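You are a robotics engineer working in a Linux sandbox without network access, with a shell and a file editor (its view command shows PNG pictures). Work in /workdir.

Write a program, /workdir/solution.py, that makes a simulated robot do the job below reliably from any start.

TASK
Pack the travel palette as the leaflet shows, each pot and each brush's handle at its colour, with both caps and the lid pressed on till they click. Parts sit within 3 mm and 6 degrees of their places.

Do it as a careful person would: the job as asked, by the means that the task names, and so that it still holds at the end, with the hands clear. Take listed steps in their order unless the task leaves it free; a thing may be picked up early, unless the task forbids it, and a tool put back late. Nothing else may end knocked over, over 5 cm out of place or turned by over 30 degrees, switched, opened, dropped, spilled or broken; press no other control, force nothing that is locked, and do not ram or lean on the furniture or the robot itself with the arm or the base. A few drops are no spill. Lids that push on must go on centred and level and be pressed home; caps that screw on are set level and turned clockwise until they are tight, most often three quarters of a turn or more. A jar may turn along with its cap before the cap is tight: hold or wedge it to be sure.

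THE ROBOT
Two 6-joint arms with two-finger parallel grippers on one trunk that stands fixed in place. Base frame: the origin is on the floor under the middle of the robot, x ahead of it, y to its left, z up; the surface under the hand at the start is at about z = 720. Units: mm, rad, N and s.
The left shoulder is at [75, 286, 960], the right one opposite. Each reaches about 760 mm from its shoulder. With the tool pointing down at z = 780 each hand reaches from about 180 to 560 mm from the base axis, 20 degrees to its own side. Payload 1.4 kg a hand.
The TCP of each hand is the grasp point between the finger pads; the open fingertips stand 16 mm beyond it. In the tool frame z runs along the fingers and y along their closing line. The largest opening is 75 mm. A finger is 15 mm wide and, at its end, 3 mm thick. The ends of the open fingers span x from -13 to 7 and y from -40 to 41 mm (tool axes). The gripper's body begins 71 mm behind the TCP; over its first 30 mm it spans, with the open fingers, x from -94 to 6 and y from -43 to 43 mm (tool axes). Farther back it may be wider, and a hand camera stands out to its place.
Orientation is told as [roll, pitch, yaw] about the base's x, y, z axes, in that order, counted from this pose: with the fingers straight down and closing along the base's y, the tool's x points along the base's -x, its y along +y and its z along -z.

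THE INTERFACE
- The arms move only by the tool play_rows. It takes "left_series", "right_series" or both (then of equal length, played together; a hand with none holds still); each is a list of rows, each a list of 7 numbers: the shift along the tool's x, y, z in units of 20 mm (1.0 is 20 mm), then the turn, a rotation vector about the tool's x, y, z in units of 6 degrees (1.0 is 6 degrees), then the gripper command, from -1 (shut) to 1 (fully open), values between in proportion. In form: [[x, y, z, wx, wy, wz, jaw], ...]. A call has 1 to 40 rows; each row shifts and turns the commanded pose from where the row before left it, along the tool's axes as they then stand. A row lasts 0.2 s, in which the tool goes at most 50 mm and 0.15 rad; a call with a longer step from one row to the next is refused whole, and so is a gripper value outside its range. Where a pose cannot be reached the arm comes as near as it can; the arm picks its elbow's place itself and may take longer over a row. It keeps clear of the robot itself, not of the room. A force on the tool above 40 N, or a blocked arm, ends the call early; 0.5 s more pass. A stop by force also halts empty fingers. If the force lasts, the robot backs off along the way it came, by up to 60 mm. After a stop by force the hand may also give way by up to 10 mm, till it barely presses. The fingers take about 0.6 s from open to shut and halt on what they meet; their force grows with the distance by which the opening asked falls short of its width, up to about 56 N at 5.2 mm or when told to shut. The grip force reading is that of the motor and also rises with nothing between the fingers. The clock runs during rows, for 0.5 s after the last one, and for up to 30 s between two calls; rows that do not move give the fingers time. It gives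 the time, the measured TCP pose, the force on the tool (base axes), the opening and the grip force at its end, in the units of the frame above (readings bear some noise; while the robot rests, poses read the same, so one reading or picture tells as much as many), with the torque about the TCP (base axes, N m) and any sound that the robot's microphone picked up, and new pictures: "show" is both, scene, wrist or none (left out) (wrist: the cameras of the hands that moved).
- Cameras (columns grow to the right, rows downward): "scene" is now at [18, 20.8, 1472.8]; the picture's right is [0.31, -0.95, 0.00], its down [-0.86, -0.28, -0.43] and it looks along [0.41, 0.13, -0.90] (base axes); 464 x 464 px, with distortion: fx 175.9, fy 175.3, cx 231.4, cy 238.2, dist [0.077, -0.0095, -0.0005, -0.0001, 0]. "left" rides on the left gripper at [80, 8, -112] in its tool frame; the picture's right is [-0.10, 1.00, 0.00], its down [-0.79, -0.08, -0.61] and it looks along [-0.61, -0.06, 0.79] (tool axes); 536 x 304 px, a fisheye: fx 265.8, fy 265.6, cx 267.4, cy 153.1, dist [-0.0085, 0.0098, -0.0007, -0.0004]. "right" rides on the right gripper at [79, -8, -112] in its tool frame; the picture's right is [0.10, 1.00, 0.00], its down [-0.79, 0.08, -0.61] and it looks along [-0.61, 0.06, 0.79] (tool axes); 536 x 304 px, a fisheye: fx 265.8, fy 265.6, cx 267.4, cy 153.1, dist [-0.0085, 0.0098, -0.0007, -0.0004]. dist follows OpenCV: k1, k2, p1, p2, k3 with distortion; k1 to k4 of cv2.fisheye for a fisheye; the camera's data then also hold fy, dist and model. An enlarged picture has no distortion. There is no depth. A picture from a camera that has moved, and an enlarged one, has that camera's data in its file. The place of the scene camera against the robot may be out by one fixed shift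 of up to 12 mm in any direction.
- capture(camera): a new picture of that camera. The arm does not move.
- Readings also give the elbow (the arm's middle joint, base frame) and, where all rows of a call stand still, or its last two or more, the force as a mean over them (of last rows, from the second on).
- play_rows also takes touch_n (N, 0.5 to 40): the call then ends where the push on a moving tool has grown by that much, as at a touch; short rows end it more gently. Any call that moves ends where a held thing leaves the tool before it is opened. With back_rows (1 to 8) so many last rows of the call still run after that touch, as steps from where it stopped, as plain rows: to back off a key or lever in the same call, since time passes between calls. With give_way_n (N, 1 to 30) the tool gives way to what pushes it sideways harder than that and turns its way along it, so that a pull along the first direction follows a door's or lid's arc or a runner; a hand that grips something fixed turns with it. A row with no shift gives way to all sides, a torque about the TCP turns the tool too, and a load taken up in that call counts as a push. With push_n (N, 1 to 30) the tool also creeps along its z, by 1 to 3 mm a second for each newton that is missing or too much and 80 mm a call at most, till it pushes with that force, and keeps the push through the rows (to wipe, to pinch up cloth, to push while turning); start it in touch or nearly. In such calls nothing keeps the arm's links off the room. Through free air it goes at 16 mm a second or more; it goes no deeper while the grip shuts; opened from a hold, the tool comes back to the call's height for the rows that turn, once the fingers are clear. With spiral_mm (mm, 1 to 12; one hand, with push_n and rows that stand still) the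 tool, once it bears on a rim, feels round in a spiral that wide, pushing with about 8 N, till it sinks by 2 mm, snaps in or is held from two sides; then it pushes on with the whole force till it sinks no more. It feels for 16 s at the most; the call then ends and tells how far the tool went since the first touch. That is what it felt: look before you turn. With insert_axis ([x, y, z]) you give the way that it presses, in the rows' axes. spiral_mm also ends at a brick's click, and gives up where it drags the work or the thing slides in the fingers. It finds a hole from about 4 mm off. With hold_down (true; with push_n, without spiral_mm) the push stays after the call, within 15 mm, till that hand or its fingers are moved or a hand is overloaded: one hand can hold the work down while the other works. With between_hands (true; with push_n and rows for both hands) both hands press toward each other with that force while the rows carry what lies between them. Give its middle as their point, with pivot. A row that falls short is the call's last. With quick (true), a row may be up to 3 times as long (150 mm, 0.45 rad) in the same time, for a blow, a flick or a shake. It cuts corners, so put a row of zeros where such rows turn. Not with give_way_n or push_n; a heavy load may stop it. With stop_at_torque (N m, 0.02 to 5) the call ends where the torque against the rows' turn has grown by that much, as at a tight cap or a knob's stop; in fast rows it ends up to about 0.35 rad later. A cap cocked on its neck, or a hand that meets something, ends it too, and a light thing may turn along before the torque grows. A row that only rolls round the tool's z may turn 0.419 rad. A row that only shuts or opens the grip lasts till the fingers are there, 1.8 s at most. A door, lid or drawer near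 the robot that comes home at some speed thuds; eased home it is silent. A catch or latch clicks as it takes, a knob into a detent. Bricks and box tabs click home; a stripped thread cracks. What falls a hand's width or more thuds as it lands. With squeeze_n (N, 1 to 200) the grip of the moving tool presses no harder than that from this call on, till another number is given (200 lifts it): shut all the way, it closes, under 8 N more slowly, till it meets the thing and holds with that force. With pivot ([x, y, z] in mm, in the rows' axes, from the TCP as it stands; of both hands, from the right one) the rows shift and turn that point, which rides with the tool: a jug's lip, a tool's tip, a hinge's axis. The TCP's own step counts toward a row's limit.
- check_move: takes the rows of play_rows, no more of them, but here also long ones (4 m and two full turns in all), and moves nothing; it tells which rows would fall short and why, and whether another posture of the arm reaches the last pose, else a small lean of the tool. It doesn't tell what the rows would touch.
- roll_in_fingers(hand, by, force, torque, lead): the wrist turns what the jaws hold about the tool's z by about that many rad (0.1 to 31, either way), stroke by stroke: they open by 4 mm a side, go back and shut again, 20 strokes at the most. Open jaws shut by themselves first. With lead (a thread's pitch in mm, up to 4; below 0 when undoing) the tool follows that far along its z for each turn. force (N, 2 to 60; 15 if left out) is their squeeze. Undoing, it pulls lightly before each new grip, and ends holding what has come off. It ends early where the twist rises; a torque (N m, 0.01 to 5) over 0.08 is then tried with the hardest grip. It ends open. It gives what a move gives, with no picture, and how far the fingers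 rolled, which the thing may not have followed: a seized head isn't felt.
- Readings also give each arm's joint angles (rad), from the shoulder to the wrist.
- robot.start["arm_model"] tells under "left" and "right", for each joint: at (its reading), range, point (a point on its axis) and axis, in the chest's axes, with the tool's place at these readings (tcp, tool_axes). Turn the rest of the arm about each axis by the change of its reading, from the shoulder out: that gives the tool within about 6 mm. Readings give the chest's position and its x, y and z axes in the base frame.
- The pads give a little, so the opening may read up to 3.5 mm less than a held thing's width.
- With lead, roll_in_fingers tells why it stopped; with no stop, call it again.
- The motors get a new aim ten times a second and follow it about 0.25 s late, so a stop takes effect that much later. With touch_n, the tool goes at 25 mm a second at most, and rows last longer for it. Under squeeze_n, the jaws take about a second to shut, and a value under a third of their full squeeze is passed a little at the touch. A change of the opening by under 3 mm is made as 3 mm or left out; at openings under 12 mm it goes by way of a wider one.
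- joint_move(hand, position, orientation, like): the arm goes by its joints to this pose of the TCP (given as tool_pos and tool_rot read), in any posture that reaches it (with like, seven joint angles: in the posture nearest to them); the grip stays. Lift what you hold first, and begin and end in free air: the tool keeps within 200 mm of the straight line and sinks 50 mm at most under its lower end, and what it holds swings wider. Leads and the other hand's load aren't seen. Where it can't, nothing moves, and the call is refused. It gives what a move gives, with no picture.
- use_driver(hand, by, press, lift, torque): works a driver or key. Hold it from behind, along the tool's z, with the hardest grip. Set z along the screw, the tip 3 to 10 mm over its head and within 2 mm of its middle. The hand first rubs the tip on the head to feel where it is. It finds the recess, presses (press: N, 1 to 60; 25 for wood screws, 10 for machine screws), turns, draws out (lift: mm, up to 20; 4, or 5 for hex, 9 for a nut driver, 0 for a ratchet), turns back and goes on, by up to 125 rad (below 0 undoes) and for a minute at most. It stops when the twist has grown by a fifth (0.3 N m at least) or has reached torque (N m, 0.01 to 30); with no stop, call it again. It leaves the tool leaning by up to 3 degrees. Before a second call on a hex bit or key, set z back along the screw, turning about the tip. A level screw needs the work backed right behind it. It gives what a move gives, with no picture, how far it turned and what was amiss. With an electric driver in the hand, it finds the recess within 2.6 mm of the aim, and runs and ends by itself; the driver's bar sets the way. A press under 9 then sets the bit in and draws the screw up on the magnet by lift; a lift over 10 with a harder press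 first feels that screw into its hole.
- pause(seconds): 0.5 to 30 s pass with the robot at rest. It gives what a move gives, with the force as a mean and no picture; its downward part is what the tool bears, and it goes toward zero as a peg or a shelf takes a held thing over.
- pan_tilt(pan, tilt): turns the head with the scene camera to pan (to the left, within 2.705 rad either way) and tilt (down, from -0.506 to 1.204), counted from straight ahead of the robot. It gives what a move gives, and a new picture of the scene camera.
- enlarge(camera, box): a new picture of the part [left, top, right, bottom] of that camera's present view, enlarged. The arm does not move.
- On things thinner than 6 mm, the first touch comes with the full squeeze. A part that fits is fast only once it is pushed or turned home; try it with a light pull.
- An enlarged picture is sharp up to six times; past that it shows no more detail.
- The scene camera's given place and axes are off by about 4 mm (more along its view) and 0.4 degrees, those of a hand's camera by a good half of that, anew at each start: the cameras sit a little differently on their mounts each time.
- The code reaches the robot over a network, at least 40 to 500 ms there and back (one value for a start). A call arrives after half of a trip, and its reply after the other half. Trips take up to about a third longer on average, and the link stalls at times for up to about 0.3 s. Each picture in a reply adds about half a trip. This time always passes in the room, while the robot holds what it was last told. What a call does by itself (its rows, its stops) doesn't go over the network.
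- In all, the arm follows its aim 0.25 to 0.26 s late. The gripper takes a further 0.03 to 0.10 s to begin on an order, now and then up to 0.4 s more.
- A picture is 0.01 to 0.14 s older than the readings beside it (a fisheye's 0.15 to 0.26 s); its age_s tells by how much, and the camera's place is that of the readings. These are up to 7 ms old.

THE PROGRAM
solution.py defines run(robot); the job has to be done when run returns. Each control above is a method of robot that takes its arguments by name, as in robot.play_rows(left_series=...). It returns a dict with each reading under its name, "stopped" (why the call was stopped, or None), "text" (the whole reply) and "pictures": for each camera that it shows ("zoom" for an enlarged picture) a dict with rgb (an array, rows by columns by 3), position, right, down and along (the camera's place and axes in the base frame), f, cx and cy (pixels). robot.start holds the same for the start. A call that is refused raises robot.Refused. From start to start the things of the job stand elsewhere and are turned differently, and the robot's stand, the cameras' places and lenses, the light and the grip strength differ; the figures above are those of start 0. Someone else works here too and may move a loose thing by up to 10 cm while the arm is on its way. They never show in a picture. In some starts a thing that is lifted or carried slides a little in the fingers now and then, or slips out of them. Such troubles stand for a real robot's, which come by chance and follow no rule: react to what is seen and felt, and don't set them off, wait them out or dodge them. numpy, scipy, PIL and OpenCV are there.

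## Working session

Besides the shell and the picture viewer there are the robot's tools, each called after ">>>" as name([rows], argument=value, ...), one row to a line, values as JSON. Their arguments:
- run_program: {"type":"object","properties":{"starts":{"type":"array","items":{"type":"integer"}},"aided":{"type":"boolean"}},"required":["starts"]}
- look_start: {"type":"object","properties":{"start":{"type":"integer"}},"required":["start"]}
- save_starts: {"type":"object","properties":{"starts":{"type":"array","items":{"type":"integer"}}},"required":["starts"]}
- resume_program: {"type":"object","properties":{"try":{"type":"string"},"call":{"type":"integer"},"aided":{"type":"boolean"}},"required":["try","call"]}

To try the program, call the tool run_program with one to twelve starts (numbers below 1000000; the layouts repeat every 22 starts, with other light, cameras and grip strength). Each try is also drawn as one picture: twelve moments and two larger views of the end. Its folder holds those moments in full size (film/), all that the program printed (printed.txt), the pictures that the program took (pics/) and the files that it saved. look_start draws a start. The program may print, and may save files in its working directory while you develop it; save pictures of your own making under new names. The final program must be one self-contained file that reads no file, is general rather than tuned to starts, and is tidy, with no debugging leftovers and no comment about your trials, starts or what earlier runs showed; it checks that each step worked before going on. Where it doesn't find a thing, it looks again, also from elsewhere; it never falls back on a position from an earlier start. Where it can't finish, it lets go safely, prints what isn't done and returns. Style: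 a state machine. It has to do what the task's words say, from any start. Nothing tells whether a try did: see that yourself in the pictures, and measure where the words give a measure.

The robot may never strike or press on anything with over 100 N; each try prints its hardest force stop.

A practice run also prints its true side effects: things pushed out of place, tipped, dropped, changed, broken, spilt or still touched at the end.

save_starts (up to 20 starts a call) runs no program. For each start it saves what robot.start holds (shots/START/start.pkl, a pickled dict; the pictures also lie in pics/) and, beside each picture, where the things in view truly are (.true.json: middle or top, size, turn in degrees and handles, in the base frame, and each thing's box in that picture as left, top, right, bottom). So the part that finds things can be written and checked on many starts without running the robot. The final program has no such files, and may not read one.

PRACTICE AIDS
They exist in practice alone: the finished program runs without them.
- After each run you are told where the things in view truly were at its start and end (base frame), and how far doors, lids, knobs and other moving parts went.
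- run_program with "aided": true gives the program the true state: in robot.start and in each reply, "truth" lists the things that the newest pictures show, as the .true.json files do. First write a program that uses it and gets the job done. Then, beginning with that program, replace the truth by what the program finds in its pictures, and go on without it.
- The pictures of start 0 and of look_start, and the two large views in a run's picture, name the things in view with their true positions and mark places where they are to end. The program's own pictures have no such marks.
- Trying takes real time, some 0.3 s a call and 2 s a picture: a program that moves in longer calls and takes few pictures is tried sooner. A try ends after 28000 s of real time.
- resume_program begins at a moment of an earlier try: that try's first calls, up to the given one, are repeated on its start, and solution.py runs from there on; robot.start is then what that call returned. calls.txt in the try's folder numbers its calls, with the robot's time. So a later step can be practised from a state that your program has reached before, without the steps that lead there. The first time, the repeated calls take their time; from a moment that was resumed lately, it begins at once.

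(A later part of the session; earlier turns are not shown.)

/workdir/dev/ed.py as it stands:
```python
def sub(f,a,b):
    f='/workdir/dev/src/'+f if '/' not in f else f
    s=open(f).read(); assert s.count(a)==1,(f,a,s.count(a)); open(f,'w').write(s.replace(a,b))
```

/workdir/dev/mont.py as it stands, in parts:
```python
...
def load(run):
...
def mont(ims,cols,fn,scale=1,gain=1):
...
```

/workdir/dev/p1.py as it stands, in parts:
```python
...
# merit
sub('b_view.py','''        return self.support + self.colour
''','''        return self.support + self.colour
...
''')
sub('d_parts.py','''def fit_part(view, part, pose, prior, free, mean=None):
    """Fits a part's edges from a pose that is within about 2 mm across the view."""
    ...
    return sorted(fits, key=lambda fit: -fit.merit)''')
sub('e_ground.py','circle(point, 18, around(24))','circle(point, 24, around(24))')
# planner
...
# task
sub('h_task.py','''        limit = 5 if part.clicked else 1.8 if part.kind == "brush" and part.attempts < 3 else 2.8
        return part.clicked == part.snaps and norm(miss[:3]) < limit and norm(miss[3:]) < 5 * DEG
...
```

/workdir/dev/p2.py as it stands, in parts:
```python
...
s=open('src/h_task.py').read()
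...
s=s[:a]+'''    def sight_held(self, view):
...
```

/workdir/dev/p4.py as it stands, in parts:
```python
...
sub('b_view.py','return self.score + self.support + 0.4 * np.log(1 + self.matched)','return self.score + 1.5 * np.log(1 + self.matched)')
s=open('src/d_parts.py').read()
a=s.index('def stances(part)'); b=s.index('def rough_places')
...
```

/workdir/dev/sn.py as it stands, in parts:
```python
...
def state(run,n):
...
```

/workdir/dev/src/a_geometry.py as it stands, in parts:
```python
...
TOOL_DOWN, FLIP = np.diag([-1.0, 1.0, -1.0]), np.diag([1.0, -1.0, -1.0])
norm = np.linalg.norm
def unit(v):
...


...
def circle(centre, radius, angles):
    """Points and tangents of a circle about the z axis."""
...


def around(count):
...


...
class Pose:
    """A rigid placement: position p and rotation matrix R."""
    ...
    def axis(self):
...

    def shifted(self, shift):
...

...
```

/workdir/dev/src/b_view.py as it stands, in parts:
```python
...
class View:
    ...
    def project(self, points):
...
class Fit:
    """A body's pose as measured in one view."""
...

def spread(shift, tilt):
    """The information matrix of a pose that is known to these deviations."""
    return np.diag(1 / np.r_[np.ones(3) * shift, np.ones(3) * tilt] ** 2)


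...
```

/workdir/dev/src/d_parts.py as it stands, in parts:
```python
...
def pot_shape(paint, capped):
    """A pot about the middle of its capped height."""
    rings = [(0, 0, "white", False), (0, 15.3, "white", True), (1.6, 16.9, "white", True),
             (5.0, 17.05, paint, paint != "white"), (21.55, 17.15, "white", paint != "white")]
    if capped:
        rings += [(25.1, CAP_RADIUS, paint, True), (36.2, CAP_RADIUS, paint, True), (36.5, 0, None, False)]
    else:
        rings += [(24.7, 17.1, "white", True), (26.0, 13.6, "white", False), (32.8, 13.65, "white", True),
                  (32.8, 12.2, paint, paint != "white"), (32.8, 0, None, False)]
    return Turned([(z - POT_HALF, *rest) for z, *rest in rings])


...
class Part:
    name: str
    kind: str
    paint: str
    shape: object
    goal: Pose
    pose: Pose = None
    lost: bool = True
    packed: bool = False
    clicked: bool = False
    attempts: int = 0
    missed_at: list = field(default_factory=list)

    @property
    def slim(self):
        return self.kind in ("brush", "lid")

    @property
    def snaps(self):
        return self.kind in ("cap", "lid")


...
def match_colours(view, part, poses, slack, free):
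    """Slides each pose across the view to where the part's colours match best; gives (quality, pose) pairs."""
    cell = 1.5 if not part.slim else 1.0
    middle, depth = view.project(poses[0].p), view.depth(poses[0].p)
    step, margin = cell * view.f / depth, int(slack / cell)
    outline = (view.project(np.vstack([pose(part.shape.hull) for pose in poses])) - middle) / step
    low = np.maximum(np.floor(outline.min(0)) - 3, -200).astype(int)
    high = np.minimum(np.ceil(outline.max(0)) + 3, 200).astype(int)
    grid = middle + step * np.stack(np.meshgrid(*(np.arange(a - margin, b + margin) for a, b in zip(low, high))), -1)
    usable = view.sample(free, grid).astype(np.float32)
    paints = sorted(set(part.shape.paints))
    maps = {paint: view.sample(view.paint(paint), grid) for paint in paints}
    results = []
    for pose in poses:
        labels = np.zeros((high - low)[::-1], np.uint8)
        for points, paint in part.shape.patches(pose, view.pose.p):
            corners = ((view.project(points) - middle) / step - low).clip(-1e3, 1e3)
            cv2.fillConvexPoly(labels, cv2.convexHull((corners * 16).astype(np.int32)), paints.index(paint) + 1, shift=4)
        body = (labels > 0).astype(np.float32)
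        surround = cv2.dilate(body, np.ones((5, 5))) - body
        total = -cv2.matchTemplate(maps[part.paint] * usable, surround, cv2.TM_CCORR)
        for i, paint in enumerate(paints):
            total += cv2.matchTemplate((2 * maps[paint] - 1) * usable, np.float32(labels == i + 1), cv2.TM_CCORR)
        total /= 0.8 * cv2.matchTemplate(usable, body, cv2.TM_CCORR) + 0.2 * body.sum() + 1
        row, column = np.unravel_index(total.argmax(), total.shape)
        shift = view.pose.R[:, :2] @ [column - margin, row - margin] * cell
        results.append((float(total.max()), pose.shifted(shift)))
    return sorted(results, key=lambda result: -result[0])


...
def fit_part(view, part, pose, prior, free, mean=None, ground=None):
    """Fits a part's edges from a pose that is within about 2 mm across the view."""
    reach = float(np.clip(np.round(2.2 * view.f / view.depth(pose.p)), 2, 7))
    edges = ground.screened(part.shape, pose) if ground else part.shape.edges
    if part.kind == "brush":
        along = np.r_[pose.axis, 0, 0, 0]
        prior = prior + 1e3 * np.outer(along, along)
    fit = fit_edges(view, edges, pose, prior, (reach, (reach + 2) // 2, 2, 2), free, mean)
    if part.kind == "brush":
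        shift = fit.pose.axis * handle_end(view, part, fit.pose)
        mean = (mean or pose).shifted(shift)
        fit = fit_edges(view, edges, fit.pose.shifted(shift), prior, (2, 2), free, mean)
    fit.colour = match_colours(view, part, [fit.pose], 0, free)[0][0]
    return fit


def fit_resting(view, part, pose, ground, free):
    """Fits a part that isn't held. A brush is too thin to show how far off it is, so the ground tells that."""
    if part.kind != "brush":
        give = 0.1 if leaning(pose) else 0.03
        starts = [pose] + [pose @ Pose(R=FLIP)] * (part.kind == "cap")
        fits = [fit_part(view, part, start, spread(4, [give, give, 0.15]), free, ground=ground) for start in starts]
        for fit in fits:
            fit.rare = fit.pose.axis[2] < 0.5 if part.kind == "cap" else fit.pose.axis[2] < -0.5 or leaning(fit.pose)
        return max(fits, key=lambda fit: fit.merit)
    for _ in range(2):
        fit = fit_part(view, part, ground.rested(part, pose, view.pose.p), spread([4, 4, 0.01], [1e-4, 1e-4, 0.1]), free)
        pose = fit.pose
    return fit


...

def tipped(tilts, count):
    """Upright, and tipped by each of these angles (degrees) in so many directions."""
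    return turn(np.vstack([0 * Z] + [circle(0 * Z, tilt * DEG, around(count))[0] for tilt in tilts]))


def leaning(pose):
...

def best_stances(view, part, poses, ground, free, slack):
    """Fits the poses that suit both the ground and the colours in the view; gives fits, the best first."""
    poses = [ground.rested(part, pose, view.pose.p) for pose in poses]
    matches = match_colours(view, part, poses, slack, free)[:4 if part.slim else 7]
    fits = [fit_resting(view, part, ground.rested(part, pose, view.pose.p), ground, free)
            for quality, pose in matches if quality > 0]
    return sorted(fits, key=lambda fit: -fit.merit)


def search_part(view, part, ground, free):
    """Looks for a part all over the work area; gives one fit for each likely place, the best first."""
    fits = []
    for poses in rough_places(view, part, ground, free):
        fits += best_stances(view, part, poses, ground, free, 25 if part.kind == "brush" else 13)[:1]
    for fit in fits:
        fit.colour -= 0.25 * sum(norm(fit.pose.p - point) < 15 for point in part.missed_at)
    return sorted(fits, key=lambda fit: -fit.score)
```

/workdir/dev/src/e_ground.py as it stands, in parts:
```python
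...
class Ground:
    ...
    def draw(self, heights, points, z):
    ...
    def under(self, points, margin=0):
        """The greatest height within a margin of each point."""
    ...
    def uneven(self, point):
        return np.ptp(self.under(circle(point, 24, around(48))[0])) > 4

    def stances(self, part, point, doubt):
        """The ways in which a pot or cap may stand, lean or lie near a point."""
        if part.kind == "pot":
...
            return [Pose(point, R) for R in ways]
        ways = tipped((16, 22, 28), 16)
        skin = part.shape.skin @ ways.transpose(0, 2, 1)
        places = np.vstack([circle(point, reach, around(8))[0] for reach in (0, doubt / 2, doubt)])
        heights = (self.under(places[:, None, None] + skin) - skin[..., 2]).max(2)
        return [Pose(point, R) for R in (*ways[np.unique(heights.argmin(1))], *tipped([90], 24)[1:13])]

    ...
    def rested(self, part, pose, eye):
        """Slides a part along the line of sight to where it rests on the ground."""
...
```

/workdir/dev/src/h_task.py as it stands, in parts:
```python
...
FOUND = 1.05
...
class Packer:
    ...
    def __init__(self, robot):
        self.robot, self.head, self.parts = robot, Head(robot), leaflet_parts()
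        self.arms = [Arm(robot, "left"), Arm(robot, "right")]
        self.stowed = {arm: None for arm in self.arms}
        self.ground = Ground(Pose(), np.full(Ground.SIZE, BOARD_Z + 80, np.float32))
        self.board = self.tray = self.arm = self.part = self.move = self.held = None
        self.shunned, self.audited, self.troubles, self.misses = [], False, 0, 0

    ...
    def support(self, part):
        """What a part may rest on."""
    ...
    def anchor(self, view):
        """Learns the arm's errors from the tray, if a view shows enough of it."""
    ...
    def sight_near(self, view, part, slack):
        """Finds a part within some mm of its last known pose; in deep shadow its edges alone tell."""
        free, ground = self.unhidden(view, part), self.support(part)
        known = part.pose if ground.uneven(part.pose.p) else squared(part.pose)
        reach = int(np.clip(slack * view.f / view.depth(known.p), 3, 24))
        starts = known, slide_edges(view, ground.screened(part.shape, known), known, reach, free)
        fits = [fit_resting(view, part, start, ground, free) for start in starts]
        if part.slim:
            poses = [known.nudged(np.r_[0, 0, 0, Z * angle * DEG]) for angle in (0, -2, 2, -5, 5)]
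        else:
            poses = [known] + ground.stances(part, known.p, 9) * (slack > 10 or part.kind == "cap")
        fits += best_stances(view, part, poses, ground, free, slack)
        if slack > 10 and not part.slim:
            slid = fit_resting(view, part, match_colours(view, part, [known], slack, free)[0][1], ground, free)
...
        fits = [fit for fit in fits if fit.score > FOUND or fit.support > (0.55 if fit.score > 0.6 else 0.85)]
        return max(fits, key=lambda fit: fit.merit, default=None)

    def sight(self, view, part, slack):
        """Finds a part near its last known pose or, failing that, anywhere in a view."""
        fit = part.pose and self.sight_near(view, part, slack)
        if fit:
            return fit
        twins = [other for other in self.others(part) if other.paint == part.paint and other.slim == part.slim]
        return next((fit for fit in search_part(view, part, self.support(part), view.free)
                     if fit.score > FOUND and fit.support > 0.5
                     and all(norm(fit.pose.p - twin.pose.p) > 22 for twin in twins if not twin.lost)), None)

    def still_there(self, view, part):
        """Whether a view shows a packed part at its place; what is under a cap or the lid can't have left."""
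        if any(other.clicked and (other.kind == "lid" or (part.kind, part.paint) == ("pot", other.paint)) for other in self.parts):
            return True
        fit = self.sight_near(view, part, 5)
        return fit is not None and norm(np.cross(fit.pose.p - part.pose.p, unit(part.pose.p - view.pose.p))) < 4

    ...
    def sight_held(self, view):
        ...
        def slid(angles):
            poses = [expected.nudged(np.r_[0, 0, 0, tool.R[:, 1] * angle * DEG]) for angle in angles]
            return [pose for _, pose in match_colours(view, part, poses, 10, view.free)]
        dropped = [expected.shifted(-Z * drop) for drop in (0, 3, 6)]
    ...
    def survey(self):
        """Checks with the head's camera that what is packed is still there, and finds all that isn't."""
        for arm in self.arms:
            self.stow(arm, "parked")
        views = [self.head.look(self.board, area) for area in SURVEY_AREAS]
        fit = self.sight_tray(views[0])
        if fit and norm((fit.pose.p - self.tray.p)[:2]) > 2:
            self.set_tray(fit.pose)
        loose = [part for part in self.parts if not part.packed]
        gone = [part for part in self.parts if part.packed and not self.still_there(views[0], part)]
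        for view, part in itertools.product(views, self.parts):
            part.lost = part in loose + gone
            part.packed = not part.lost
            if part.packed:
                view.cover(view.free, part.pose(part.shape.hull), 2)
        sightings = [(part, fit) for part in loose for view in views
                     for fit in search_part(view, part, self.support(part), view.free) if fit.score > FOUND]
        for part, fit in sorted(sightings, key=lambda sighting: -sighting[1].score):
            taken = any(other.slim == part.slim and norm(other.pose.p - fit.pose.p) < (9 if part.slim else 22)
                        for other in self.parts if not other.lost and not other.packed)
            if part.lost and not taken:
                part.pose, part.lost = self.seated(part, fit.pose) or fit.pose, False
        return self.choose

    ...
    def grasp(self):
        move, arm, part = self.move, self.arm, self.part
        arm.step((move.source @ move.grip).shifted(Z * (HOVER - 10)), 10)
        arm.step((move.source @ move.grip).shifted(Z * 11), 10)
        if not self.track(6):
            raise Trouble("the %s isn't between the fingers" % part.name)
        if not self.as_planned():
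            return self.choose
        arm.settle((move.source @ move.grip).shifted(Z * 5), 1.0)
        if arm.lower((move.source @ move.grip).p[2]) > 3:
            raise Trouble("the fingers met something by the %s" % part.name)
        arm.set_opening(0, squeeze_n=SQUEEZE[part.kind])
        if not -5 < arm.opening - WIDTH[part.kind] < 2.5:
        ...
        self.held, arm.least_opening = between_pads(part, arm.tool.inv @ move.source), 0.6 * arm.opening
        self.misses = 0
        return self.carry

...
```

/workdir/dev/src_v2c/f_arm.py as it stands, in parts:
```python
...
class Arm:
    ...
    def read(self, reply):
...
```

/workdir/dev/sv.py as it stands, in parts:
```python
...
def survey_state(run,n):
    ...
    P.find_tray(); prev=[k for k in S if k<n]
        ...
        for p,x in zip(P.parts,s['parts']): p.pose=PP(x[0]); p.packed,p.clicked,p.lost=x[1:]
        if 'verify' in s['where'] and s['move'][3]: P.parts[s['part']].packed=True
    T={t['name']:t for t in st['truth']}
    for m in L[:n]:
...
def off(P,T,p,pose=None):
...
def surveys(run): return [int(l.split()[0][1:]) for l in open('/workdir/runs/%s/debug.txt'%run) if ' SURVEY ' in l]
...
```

```bash
cd /workdir/dev; python - <<'E'
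from ed import sub
sub('e_ground.py','''        """The ways in which a pot or cap may stand, lean or lie near a point."""
        if part.kind == "pot":
            ways = [*tipped([90], 16), FLIP] + [*tipped((22, 45, 68, 115), 12)[1:]] * int(self.uneven(point))
            return [Pose(point, R) for R in ways]
''','''        """The usual ways in which a pot or cap stands, leans or lies near a point."""
        if part.kind == "pot":
            return [Pose(point, R) for R in (*tipped([90], 16), FLIP)]
''')
sub('e_ground.py','''        return [Pose(point, R) for R in (*ways[np.unique(heights.argmin(1))], *tipped([90], 24)[1:13])]''','''        return [Pose(point, R) for R in ways[np.unique(heights.argmin(1))]]''')
sub('d_parts.py','''    """Fits the poses that suit both the ground and the colours in the view; gives fits, the best first."""
    poses = [ground.rested(part, pose, view.pose.p) for pose in poses]
    matches = match_colours(view, part, poses, slack, free)[:4 if part.slim else 7]
    fits = [fit_resting(view, part, ground.rested(part, pose, view.pose.p), ground, free)
            for quality, pose in matches if quality > 0]
    return sorted(fits, key=lambda fit: -fit.merit)
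''','''    """Fits the poses that suit the ground and the colours in the view, and odd ones if none is good; the best first."""
    def fitted(poses):
        poses = [ground.rested(part, pose, view.pose.p) for pose in poses]
        matches = match_colours(view, part, poses, slack, free)[:4 if part.slim else 7]
        return [fit_resting(view, part, ground.rested(part, pose, view.pose.p), ground, free)
                for quality, pose in matches if quality > -0.1]
    fits = fitted(poses)
    best = max(fits, key=lambda fit: fit.score, default=None)
    if best and best.support < 0.8 and slack > 10 and not part.slim:
        uneven = ground.uneven(best.pose.p)
        tilts = (22, 45, 68, 115) * uneven if part.kind == "pot" else (20, 38, 56, 74) * uneven + (90,)
        fits += fitted([Pose(best.pose.p, R) for R in tipped(tilts, 14)[1:]]) if tilts else []
    return sorted(fits, key=lambda fit: -fit.merit)
''')
sub('e_ground.py','return np.ptp(self.under(circle(point, 24, around(48))[0])) > 4','return bool(np.ptp(self.under(circle(point, 24, around(48))[0])) > 4)')
sub('d_parts.py','''    for fit in fits:
        fit.colour -= 0.25 * sum(norm(fit.pose.p - point) < 15 for point in part.missed_at)
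    return sorted''','''    return sorted''')
sub('d_parts.py','''    packed: bool = False
''','''    lifted: bool = False
    packed: bool = False
''')
sub('h_task.py','''        fits = [fit for fit in fits if fit.score > FOUND or fit.support > (0.55 if fit.score > 0.6 else 0.85)]
''','''        fits = [fit for fit in fits if fit.support > (0.55 if fit.score > (0 if fit is fits[0] else 0.6) else 0.85)]
''')
sub('h_task.py','if fit.score > FOUND and fit.support > 0.5\n','if fit.score > FOUND and fit.support > 0.6\n')
sub('h_task.py','''        self.misses = 0
        return self.carry''','''        self.misses, part.lifted = 0, True
        return self.carry''')
sub('h_task.py','self.board = self.tray = self.arm','self.first_views = self.board = self.tray = self.arm')
sub('h_task.py','''        sightings = [(part, fit) for part in loose for view in views
                     for fit in search_part(view, part, self.support(part), view.free) if fit.score > FOUND]
        for part, fit in sorted(sightings, key=lambda sighting: -sighting[1].score):
''','''        self.first_views = self.first_views or views
        news = [view.news(first) for view, first in zip(views, self.first_views)]
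        sightings = [(part, fit) for part in loose for view in (news if part.lifted else views)
                     for fit in self.candidates(view, part)]
        for part, fit in sorted(sightings, key=lambda sighting: -sighting[1].score):
''')
sub('h_task.py','''    def still_there(self, view, part):''','''    def candidates(self, view, part):
        """Where a loose part may be in a view of the head; places at which a hand has missed it count for less."""
        fits = search_part(view, part, self.support(part), view.free)
        if part.lifted:
            fits += filter(None, [self.sight_near(view, part, 5)])
        for fit in fits:
            fit.colour += 0.5 * part.lifted - 0.25 * sum(norm(fit.pose.p - point) < 15 for point in part.missed_at)
        return [fit for fit in fits if fit.score > FOUND]

    def still_there(self, view, part):''')
sub('/workdir/dev/sv.py','''        if 'verify' in s['where'] and s['move'][3]: P.parts[s['part']].packed=True
''','''        if 'verify' in s['where'] and s['move'][3] and ('#%d VERIFY'%max(prev)) in open('/workdir/runs/%s/debug.txt'%run).read(): P.parts[s['part']].packed=True
        name=None
        for l in open('/workdir/runs/%s/debug.txt'%run):
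            if l.startswith('#%d SURVEY'%n): break
            if ' PLAN ' in l: name=l
            if ' grasp open' in l and 'REPLAN' not in l: next(p for p in P.parts if 'PLAN '+p.name+' left' in name or 'PLAN '+p.name+' right' in name).lifted=True
        P.first_views=survey_state(run,surveys(run)[0])[1]
''')
E
export OMP_NUM_THREADS=1; python t17.py r1.pkl 019_start{12,8,9} 020_start{224,225} 021_start{221,233} 022_start{454,455,459} > o1.txt 2>&1 & timeout 560 python sv.py 019_start{0,12,17,3,8,9} 020_start{223,224,225} 021_start{221:182,233} 022_start454:406 022_start455:351 > o2.txt 2>&1; wait; cat o1.txt o2.txt
```

```text
019_start12 25 12s 183V blap:-3,-7,0 t90/89 s0.73 c0.70 | 211V blap:0,-2,10 t178/0 s0.71 c0.53 | 213A blap:0,-2,11 t176/0 s0.76 c0.27 | 216G blap:0,-2,11 t176/0 NONE
019_start8 19 10s 177A blap:6,10,-11 t0/44 NONE | 188A blap:11,1,-5 t50/44 s0.57 c0.28 | 199A blap:-8,-8,10 t48/44 s0.68 c0.14
019_start9 2 1s 
020_start224 75 36s 377V orap:12,6,-1 t90/0 s0.59 c0.06 | 564A whic:-4,-4,-5 t21/23 s0.99 c0.87 | 566A whic:-5,-4,-4 t21/23 s0.97 c0.86 | 569G whic:-6,-5,-6 t21/23 s0.90 c0.82
020_start225 66 32s 456V whic:2,-3,-9 t180/143 s0.61 c0.92 | 458A whic:1,-4,-0 t164/143 s0.59 c0.94 | 461G whic:0,-11,-9 t0/143 NONE | 477A whic:8,-3,-17 t4/144 s0.76 c0.79 | 480G whic:0,-3,2 t23/144 s0.68 c0.90 | 496A whic:5,-7,-15 t5/144 s0.79 c0.84 | 499G whic:4,-7,-12 t169/144 s0.59 c0.85 | 514A whic:-3,2,-1 t172/145 s0.89 c0.80 | 517G whic:-3,-0,-3 t173/145 s0.58 c0.94
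021_start221 54 10s 
021_start233 58 21s 
022_start454 48 23s 417A whip:-29,6,23 t90/0 NONE | 437A whip:105,-33,12 t90/0 NONE
022_start455 40 18s 
022_start459 75 39s 199V blap:-3,-9,2 t1/0 s0.89 c0.34 | 343V orap:10,8,2 t72/0 s0.56 c0.60 | 435V brop:0,0,1 t0/0 s0.62 c0.57 | 664G orab:-2,-1,-0 t90/90 s0.61 c0.66
start12 39 28s LOST redpot
start12 277 18s bluepot 2,4,-3 t90/46
start17 774 4s whitecap -5,-5,10 t14/0
start17 784 3s whitecap -5,-5,10 t13/0 | LOST bluecap
start17 795 3s whitecap -5,-5,11 t13/0
start17 804 3s whitecap -5,-5,10 t14/0
start17 865 3s UNPACK whitecap | LOST whitecap | LOST blackbrush
start17 915 4s UNPACK whitecap | LOST whitecap | UNPACK blackbrush | LOST blackbrush
```

```bash
cd /workdir/dev; cat > s4.py <<'E'
from sv import *
ims=[]
for a in sys.argv[1:]:
    run,n=a.split(':'); P,arm,v,s=state(run,int(n)); part=P.part; P.anchor(v); k=part.pose
    f=P.sight_near(v,part,22); c=v.project((f.pose if f else k).p).astype(int).clip(95,v.size-95)
    im=big(v,2,1.6); 
    if f: draw(v,part,f.pose,im,(0,255,255),2); print(a,'s%.2f c%.2f m%d'%(f.support,f.colour,f.matched),f.pose.p-k.p,f.pose.axis)
    else: draw(v,part,k,im,(255,0,0),2)
    ims+=[lab(im[2*(c[1]-95):2*(c[1]+95),2*(c[0]-95):2*(c[0]+95)].copy(),a)]
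mont(ims,4,'m.png',scale=1)
E
OMP_NUM_THREADS=1 python s4.py 020_start224:377 022_start459:343 019_start8:177 019_start8:188 020_start225:461 020_start225:477 020_start225:480 019_start12:216
```

```text
020_start224:377 s0.59 c0.06 m46 [28.64 16.73  0.2 ] [-0.85 -0.53  0.01]
022_start459:343 s0.56 c0.60 m38 [22.89 25.35  2.03] [-0.63 -0.71  0.32]
019_start8:188 s0.57 c0.28 m39 [ 4.92 -8.97  4.53] [-0.73  0.03  0.69]
020_start225:461 s0.56 c0.76 m44 [ 2.5  -4.43 -4.94] [0.   0.05 1.  ]
020_start225:477 s0.76 c0.79 m55 [ 2.9   3.32 -8.56] [-0.04  0.03  1.  ]
020_start225:480 s0.81 c0.74 m50 [-10.92   4.14  23.78] [-0.42 -0.01  0.91]
019_start12:216 s0.63 c0.29 m86 [ 0.24 -0.58 -3.09] [ 0.04 -0.16 -0.99]
```

View /workdir/pics/m.png

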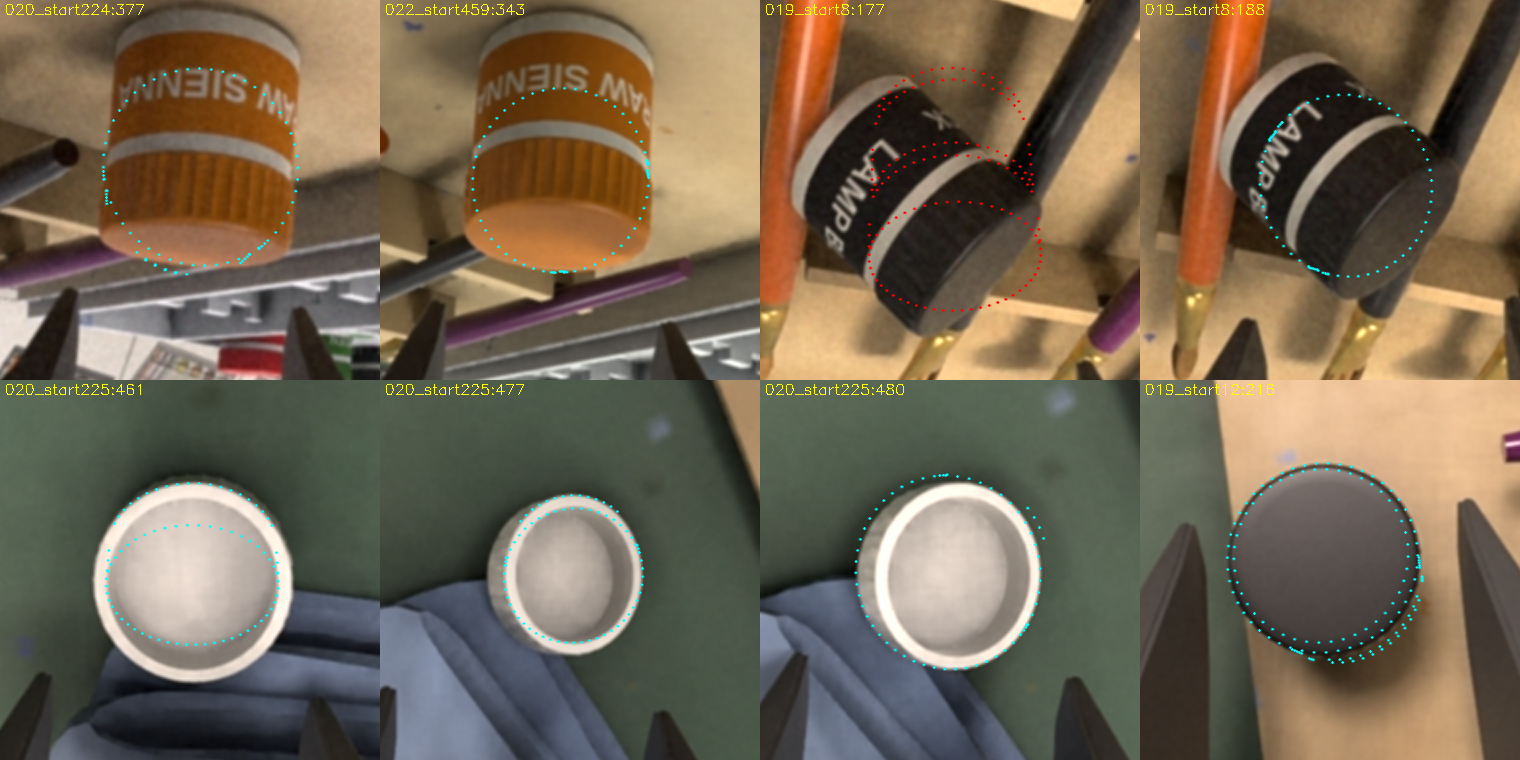

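```bash
cd /workdir/dev; python - <<'E'
from ed import sub
sub('d_parts.py','''    """Slides each pose across the view to where the part's colours match best; gives (quality, pose) pairs."""''',
'''    """Slides each pose across the view to where its colours match best; gives fits, the one that explains most first."""''')
sub('d_parts.py','''        results.append((float(total.max()), pose.shifted(shift)))
    return sorted(results, key=lambda result: -result[0])''','''        fits.append(Fit(pose.shifted(shift), matched=int(body.sum()), colour=float(total.max())))
    return sorted(fits, key=lambda fit: -fit.colour * fit.matched)''')
sub('d_parts.py','    results = []\n','    fits = []\n')
sub('d_parts.py','[fit.pose], 0, free)[0][0]','[fit.pose], 0, free)[0].colour')
s=open('src/d_parts.py').read()
a=s.index('def fit_resting'); b=s.index('def tipped')
s=s[:a]+'''def both_ways(part, pose):
    """A cap's outline and colour don't tell which way up it is."""
    return [pose] + [pose @ Pose(R=FLIP)] * (part.kind == "cap")


def fit_resting(view, part, pose, ground, free):
    """Fits a part that isn't held. A brush is too thin to show how far off it is, so the ground tells that."""
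    if part.kind != "brush":
        give = 0.1 if leaning(pose) else 0.03
        return best_of(fit_part(view, part, start, spread(4, [give, give, 0.15]), free, ground=ground)
                       for start in both_ways(part, pose))
    for _ in range(2):
        fit = fit_part(view, part, ground.rested(part, pose, view.pose.p), spread([4, 4, 0.01], [1e-4, 1e-4, 0.1]), free)
        pose = fit.pose
    return fit


def fit_freely(view, part, pose, ground, free):
    """Fits a pot or cap near a pose at any distance and in any stance: the camera's own pose may be well off."""
    fits, places = [], pose.p + np.outer((0, -27, -18, -9, 9, 18), unit(pose.p - view.pose.p))
    any_way = tipped(range(20, 100 if part.kind == "cap" else 180, 20), 18)
    for ways, count in (([pose.R], 3), (any_way, 8)):
        for match in match_colours(view, part, [Pose(p, R) for p in places for R in ways], 24, free)[:count]:
            for start in both_ways(part, match.pose):
                fit = Fit(start)
                for _ in range(3):
                    fit = fit_part(view, part, fit.pose, spread(10, 0.1), free, start, ground)
                    fits.append(fit)
    return fits


'''+s[b:]
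a=s.index('def best_stances'); b=s.index('def search_part')
s=s[:a]+'''def fit_stances(view, part, poses, ground, free, slack):
    """Fits those poses that best suit both the ground and the colours in the view."""
    poses = [ground.rested(part, pose, view.pose.p) for pose in poses]
    return [fit_resting(view, part, ground.rested(part, match.pose, view.pose.p), ground, free)
            for match in match_colours(view, part, poses, slack, free)[:4 if part.slim else 7] if match.colour > 0]


'''+s[b:]
open('src/d_parts.py','w').write(s)
sub('d_parts.py','''        fits += best_stances(view, part, poses, ground, free, 25 if part.kind == "brush" else 13)[:1]
''','''        fit = best_of(fit_stances(view, part, poses, ground, free, 25 if part.kind == "brush" else 13))
        if fit and fit.support < 0.8 and part.attempts and not part.slim:
            tilts = (22, 45, 68, 115) * ground.uneven(fit.pose.p) + (90,)
            fit = best_of([fit] + fit_stances(view, part, [Pose(fit.pose.p, R) for R in tipped(tilts, 14)], ground, free, 9))
        fits += [fit] if fit else []
''')
sub('d_parts.py','''[fit.pose], 0, free)[0].colour
''','''[fit.pose], 0, free)[0].colour
    if ground and not part.slim:
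        fit.rare = fit.pose.axis[2] < 0.5 if part.kind == "cap" else fit.pose.axis[2] < -0.5 or leaning(fit.pose)
''')
sub('b_view.py','''def spread(shift, tilt):''','''def best_of(fits):
    return max(fits, key=lambda fit: fit.merit, default=None)


def spread(shift, tilt):''')
sub('h_task.py','''        fits += best_stances(view, part, poses, ground, free, slack)
        if slack > 10 and not part.slim:
            slid = fit_resting(view, part, match_colours(view, part, [known], slack, free)[0][1], ground, free)
            fits += [fit_freely(view, part, fit, ground, free) for fit in (slid, max(fits, key=lambda fit: fit.score))]
        fits = [fit for fit in fits if fit.support > (0.55 if fit.score > (0 if fit is fits[0] else 0.6) else 0.85)]
        return max(fits, key=lambda fit: fit.merit, default=None)
''','''        fits += fit_stances(view, part, poses, ground, free, slack)
        if slack > 10 and not part.slim and best_of(fits).support < (0.78 if part.kind == "pot" else 0.9):
            fits += fit_freely(view, part, known, ground, free)
        return best_of(fit for fit in fits if fit.support > (0.55 if fit.score > (0 if fit is fits[0] else 0.6) else 0.85))
''')
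sub('h_task.py','return [pose for _, pose in match_colours(view, part, poses, 10, view.free)]','return [match.pose for match in match_colours(view, part, poses, 10, view.free)]')
sub('h_task.py','''        news = [view.news(first) for view, first in zip(views, self.first_views)]
        sightings = [(part, fit) for part in loose for view in (news if part.lifted else views)
                     for fit in self.candidates(view, part)]
''','''        sightings = [(part, fit) for part in loose for view, first in zip(views, self.first_views)
                     for fit in self.candidates(view, first, part)]
''')
sub('h_task.py','''    def candidates(self, view, part):
        """Where a loose part may be in a view of the head; places at which a hand has missed it count for less."""
        fits = search_part(view, part, self.support(part), view.free)
        if part.lifted:
            fits += filter(None, [self.sight_near(view, part, 5)])
        for fit in fits:
            fit.colour += 0.5 * part.lifted - 0.25 * sum(norm(fit.pose.p - point) < 15 for point in part.missed_at)
''','''    def candidates(self, view, first_view, part):
        """Where a loose part may be in a view of the head; one that has been moved shows against the first view."""
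        fits, ground = [], self.support(part)
        if part.lifted:
            news = view.news(first_view)
            fits += filter(None, [self.sight_near(news, part, 5), *search_part(news, part, ground, view.free)])
            for fit in fits:
                fit.colour += 0.5
        fits += search_part(view, part, ground, view.free)
        for fit in fits:
            fit.colour -= 0.25 * sum(norm(fit.pose.p - point) < 15 for point in part.missed_at)
''')
E
time OMP_NUM_THREADS=1 python s4.py 020_start224:377 022_start459:343 019_start8:177 019_start8:188 020_start225:461 020_start225:477 020_start225:480 019_start12:216
```

```text
020_start224:377 s0.86 c0.33 m136 [17.07  9.49 -4.1 ] [-0.03 -0.01  1.  ]
022_start459:343 s0.91 c0.58 m138 [ 8.81 10.28  2.98] [-0.  0.  1.]
019_start8:177 s0.76 c0.34 m103 [-4.5  -9.78 10.38] [-0.01  0.71  0.71]
019_start8:188 s0.86 c0.49 m110 [ -5.81 -10.13  11.82] [-0.03  0.7   0.71]
020_start225:461 s1.00 c0.90 m102 [ 0.26  9.92 10.06] [ 0.14 -0.6  -0.79]
020_start225:477 s1.00 c0.90 m118 [-4.08  4.68 10.61] [ 0.15 -0.57 -0.81]
020_start225:480 s0.99 c0.90 m115 [-7.67  1.53 18.54] [ 0.15 -0.57 -0.81]
019_start12:216 s0.63 c0.18 m102 [ 0.36 -2.29 -0.37] [ 0.04 -0.26 -0.96]
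real	0m21.988s
user	0m21.713s
sys	0m0.281s
```

View /workdir/pics/m.png

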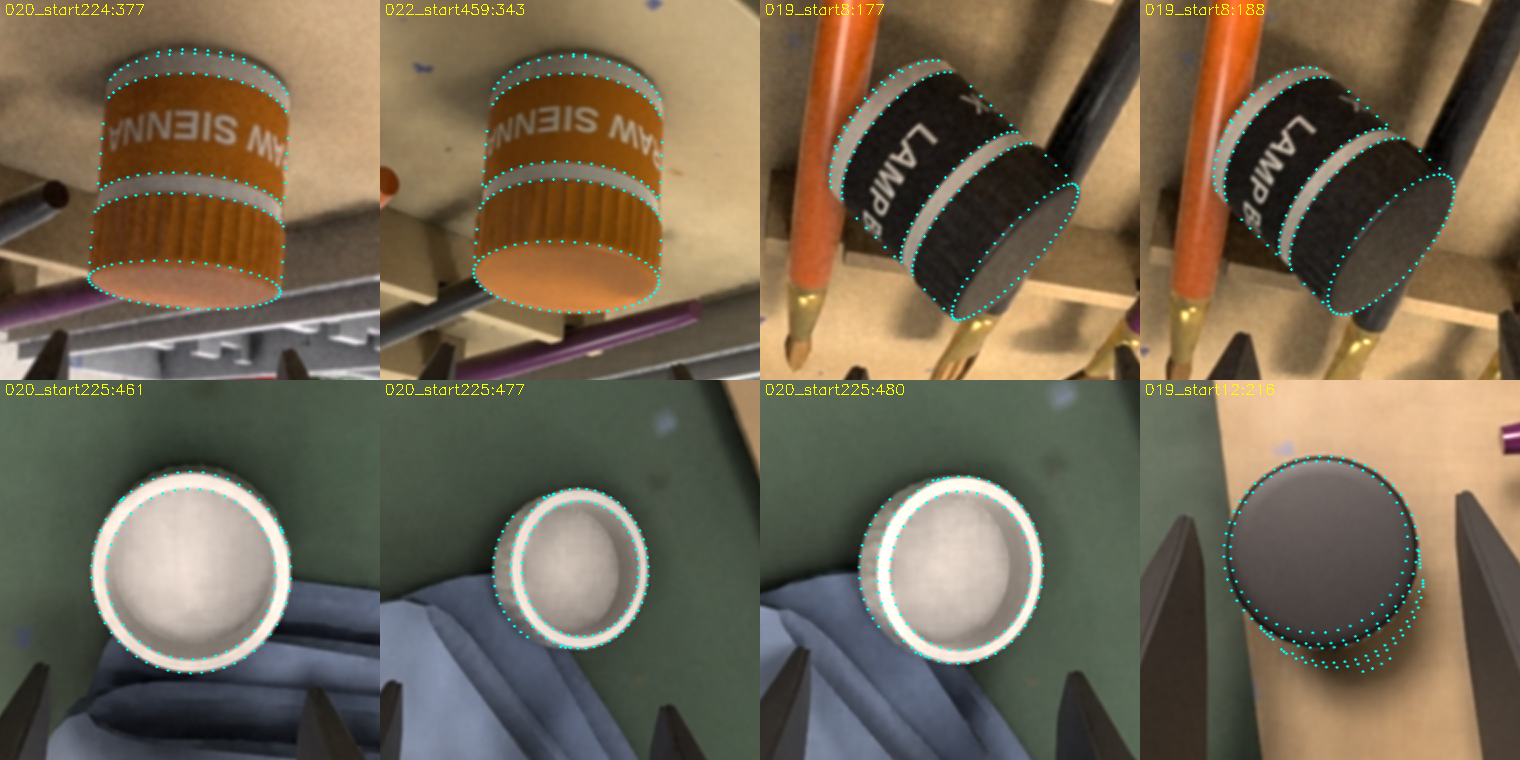

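```bash
cd /workdir/dev; export OMP_NUM_THREADS=1; cat > c17.py <<'E'
import pickle,sys,numpy as np,collections
np.set_printoptions(precision=2,suppress=True,linewidth=200)
for f in sys.argv[1:]:
    R={}
    for g in f.split('+'): R.update(pickle.load(open(g,'rb')))
    D=collections.defaultdict(list)
    for (name,home,ok,e,s) in R.values():
        if ok: D[name.split()[-1],home].append([*s,*e[:3],e[3]-e[4]])
    for k in sorted(D):
        a=np.array(D[k]); print(f,k,len(a),'s',np.percentile(a[:,0],[0,5,50]),'med',np.median(a[:,3:],0),'p90',np.percentile(abs(a[:,3:]),90,axis=0))
E
python t17.py r1.pkl 022_start{440,446,454,459} > o1.txt 2>&1 & sleep 5; python - <<'E'
from ed import sub
sub('d_parts.py','(0, 15.3, "white", True), (1.6, 16.9, "white", True),','(0, 15.3, "white", False), (0.7, 16.4, "white", True),')
E
python t17.py r2.pkl 022_start{440,446,454,459} 019_start12:211:213:216 > o2.txt 2>&1; wait; cat o1.txt o2.txt; python c17.py r1.pkl r2.pkl | grep pot
```

```text
022_start440 69 32s 
022_start446 67 38s 332V orap:-6,-6,0 t0/0 s0.82 c0.48
022_start454 48 42s 417A whip:-29,6,23 t90/0 NONE | 437A whip:105,-33,12 t90/0 NONE
022_start459 75 57s 199V blap:-3,-9,2 t1/0 s0.91 c0.33 | 343V orap:-4,-8,3 t0/0 s0.91 c0.58 | 435V brop:0,0,1 t0/0 s0.62 c0.57 | 664G orab:-2,-1,-0 t90/90 s0.61 c0.66
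022_start440 69 32s 
022_start446 67 39s 332V orap:-6,-6,0 t0/0 s0.89 c0.48
022_start454 48 38s 417A whip:-29,6,23 t90/0 NONE | 437A whip:105,-33,12 t90/0 NONE
022_start459 75 55s 156G blap:-0,-2,1 t90/89 s0.59 c0.68 | 199V blap:-3,-9,2 t0/0 s0.95 c0.34 | 343V orap:-4,-7,3 t0/0 s0.94 c0.58 | 435V brop:0,0,1 t0/0 s0.61 c0.56 | 664G orab:-2,-1,-0 t90/90 s0.61 c0.66
019_start12 3 4s 211V blap:-0,-3,13 t174/0 s0.74 c0.38 | 213A blap:0,-1,0 t0/0 s1.00 c-0.00 | 216G blap:0,-2,7 t176/0 s1.00 c0.30
r1.pkl ('pot', False) 143 s [0.71 0.77 0.89] med [ 0.39 -1.18  0.25  0.01] p90 [2.22 2.59 2.25 0.92]
r1.pkl ('pot', True) 32 s [0.62 0.65 0.79] med [ 0.2  -0.01  0.65  0.  ] p90 [0.6  0.58 2.65 0.01]
r2.pkl ('pot', False) 146 s [0.59 0.66 0.9 ] med [ 0.38 -1.15  0.25  0.01] p90 [1.92 2.57 2.25 1.  ]
r2.pkl ('pot', True) 32 s [0.61 0.65 0.8 ] med [0.21 0.01 0.65 0.  ] p90 [0.61 0.77 2.65 2.43]
```

```bash
cd /workdir/dev; export OMP_NUM_THREADS=1; python - <<'E'
from ed import sub
sub('d_parts.py','(0, 15.3, "white", False), (0.7, 16.4, "white", True),','(0, 15.3, "white", True), (1.6, 16.9, "white", True),')
E
python t17.py r1.pkl 019_start{12,17,3,8} 020_start{223,224,225,230} 021_start{233,236} 022_start{441,443,444,449,450,451,453,455} > o1.txt 2>&1 & python sv.py 019_start{0,12,17,3,8,9} 020_start{223,224,225} 021_start{221:182,233} 022_start454:406 022_start455:351 022_start{440,441,443,444,446,449,450,451,453,459} > o2.txt 2>&1; wait; cat o1.txt o2.txt
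```

```text
Still running in the background as job /tmp/bash_jobs.1000/5c4955bd78fe (pid 5636).
```

```bash
cd /workdir/dev; cat o1.txt o2.txt; python c17.py r1.pkl
```

```text
019_start12 25 28s 183V blap:-3,-7,0 t90/89 s0.73 c0.68 | 211V blap:1,-4,11 t172/0 s0.71 c0.33 | 213A blap:0,-3,11 t175/0 s0.74 c0.27 | 216G blap:0,-2,11 t176/0 NONE
019_start17 93 63s 127V grep:12,3,2 t1/0 s0.82 c0.46 | 456V orap:-0,5,6 t1/0 s0.79 c0.53 | 659A whic:-2,5,-2 t5/21 s1.00 c0.84 | 681A whic:-1,2,1 t16/26 s1.00 c0.89 | 684G whic:-1,1,1 t13/26 s1.00 c0.91
019_start3 42 20s 
019_start8 19 21s 
020_start223 71 45s 
020_start224 75 45s 564A whic:-4,-4,-5 t21/23 s0.99 c0.87 | 566A whic:-5,-4,-4 t21/23 s0.97 c0.86 | 569G whic:-6,-5,-6 t21/23 s0.90 c0.82
020_start225 66 56s 456V whic:2,-3,-9 t180/143 s0.61 c0.92 | 458A whic:1,-2,3 t130/143 s1.00 c0.88 | 461G whic:0,-11,-9 t0/143 NONE | 480G whic:0,-3,2 t23/144 s0.68 c0.90 | 496A whic:1,1,1 t161/144 s1.00 c0.80 | 499G whic:4,-7,-12 t169/144 s0.59 c0.85 | 514A whic:-0,0,1 t169/145 s0.95 c0.89 | 517G whic:-3,-0,-3 t173/145 s0.58 c0.94 | 544V whic:0,1,0 t171/180 s1.00 c0.89
020_start230 77 46s 
021_start233 58 27s 
021_start236 69 38s 
022_start441 54 34s 
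022_start443 66 34s 
022_start444 70 34s 
022_start449 54 40s 
022_start450 69 42s 
022_start451 51 29s 
022_start453 51 35s 
022_start455 40 30s 
start12 277 14s bluepot 2,4,-3 t90/46
start17 774 9s whitecap -5,-5,10 t14/0
start17 784 7s whitecap -5,-5,10 t13/0
start17 795 8s whitecap -5,-5,11 t13/0
start17 804 9s whitecap -5,-5,10 t14/0
start17 865 4s UNPACK whitecap | LOST whitecap
start17 915 6s UNPACK whitecap | LOST whitecap | UNPACK blackbrush | LOST blackbrush
_start8 175 14s blackpot 1,0,6 t90/44
_start8 186 16s blackpot 5,0,-12 t90/44
_start8 197 16s blackpot 5,0,-12 t90/44
_start8 208 17s blackpot 5,0,-12 t90/44
_start8 219 16s blackpot 5,-0,-12 t90/44
_start9 39 12s redpot 1,1,-5 t90/62
tart224 217 13s bluepot -11,6,14 t90/48 | LOST blackbrush
tart225 475 6s whitecap 4,-5,-9 t180/144
tart225 494 6s whitecap 4,-6,-9 t180/144
tart225 512 6s whitecap 5,-8,-9 t180/145
tart225 1220 7s whitecap -6,3,19 t155/180
tart221 182 11s LOST bluepot
tart233 9 13s blackbrush -210,82,-24 t90/90
tart233 171 11s blackbrush -210,83,-24 t90/90
tart454 406 7s 
tart455 351 7s 
r1.pkl ('brush', False) 97 s [0.68 0.71 0.83] med [ 0.12 -0.33 -0.    0.  ] p90 [0.88 0.97 0.   0.  ]
r1.pkl ('brush', True) 45 s [0.78 0.81 0.9 ] med [ 0.11 -0.07 -0.    0.  ] p90 [0.75 0.55 0.   0.  ]
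r1.pkl ('cap', False) 145 s [0.58 0.87 0.97] med [ 0.38 -0.24 -0.3   0.  ] p90 [2.21 2.41 1.46 4.17]
r1.pkl ('cap', True) 26 s [0.74 0.77 0.92] med [0.19 0.05 0.2  0.  ] p90 [0.8  0.52 0.2  0.01]
r1.pkl ('lid', False) 26 s [0.91 0.93 0.95] med [-0.53  1.6  -0.    0.01] p90 [2.29 4.09 1.   2.99]
r1.pkl ('lid', True) 12 s [0.88 0.89 0.97] med [ 0.35 -0.55 -0.6   0.01] p90 [0.54 2.04 3.65 1.83]
r1.pkl ('pot', False) 552 s [0.65 0.75 0.89] med [ 0.61 -0.89  0.26  0.01] p90 [2.08 2.13 2.25 0.02]
r1.pkl ('pot', True) 130 s [0.63 0.72 0.81] med [ 0.23 -0.01  0.65  0.  ] p90 [0.73 0.52 2.65 0.01]
```

```bash
cd /workdir/dev; export OMP_NUM_THREADS=1; grep -n "OFF\|Trouble" ../runs/02[012]_*/debug.txt | grep -i "brush\|lid" | cut -c1-200; cat > s5.py <<'E'
from sv import *
ims=[]
for a in sys.argv[1:]:
    run,n,k=a.split(':'); P,V,T=survey_state(run,int(n)); part=P.parts[int(k)]
    for v,f0 in zip(V,P.first_views or V):
        im=big(v,1,1.3); fs=P.candidates(v,f0,part)
        for f in fs: print(a,off(P,T,part,f.pose),'s%.2f c%.2f m%d'%(f.support,f.colour,f.matched)); draw(v,part,f.pose,im,(0,255,255))
        if fs: ims.append(im)
mont(ims,3,'m.png',scale=1)
E
python s5.py 021_start233:9:10
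```

```text
../runs/021_start233/debug.txt:55:  OFF short flat brush [-209.9   83.   -24.    90.    90. ]
021_start233:9:10 [-209.85   81.6   -24.     90.     90.  ] s1.00 c0.69 m39
021_start233:9:10 [-209.62   51.25  -24.     90.     90.  ] s1.00 c0.62 m36
021_start233:9:10 [-1.65 -0.24 -0.   90.   90.  ] s0.94 c0.55 m111
```

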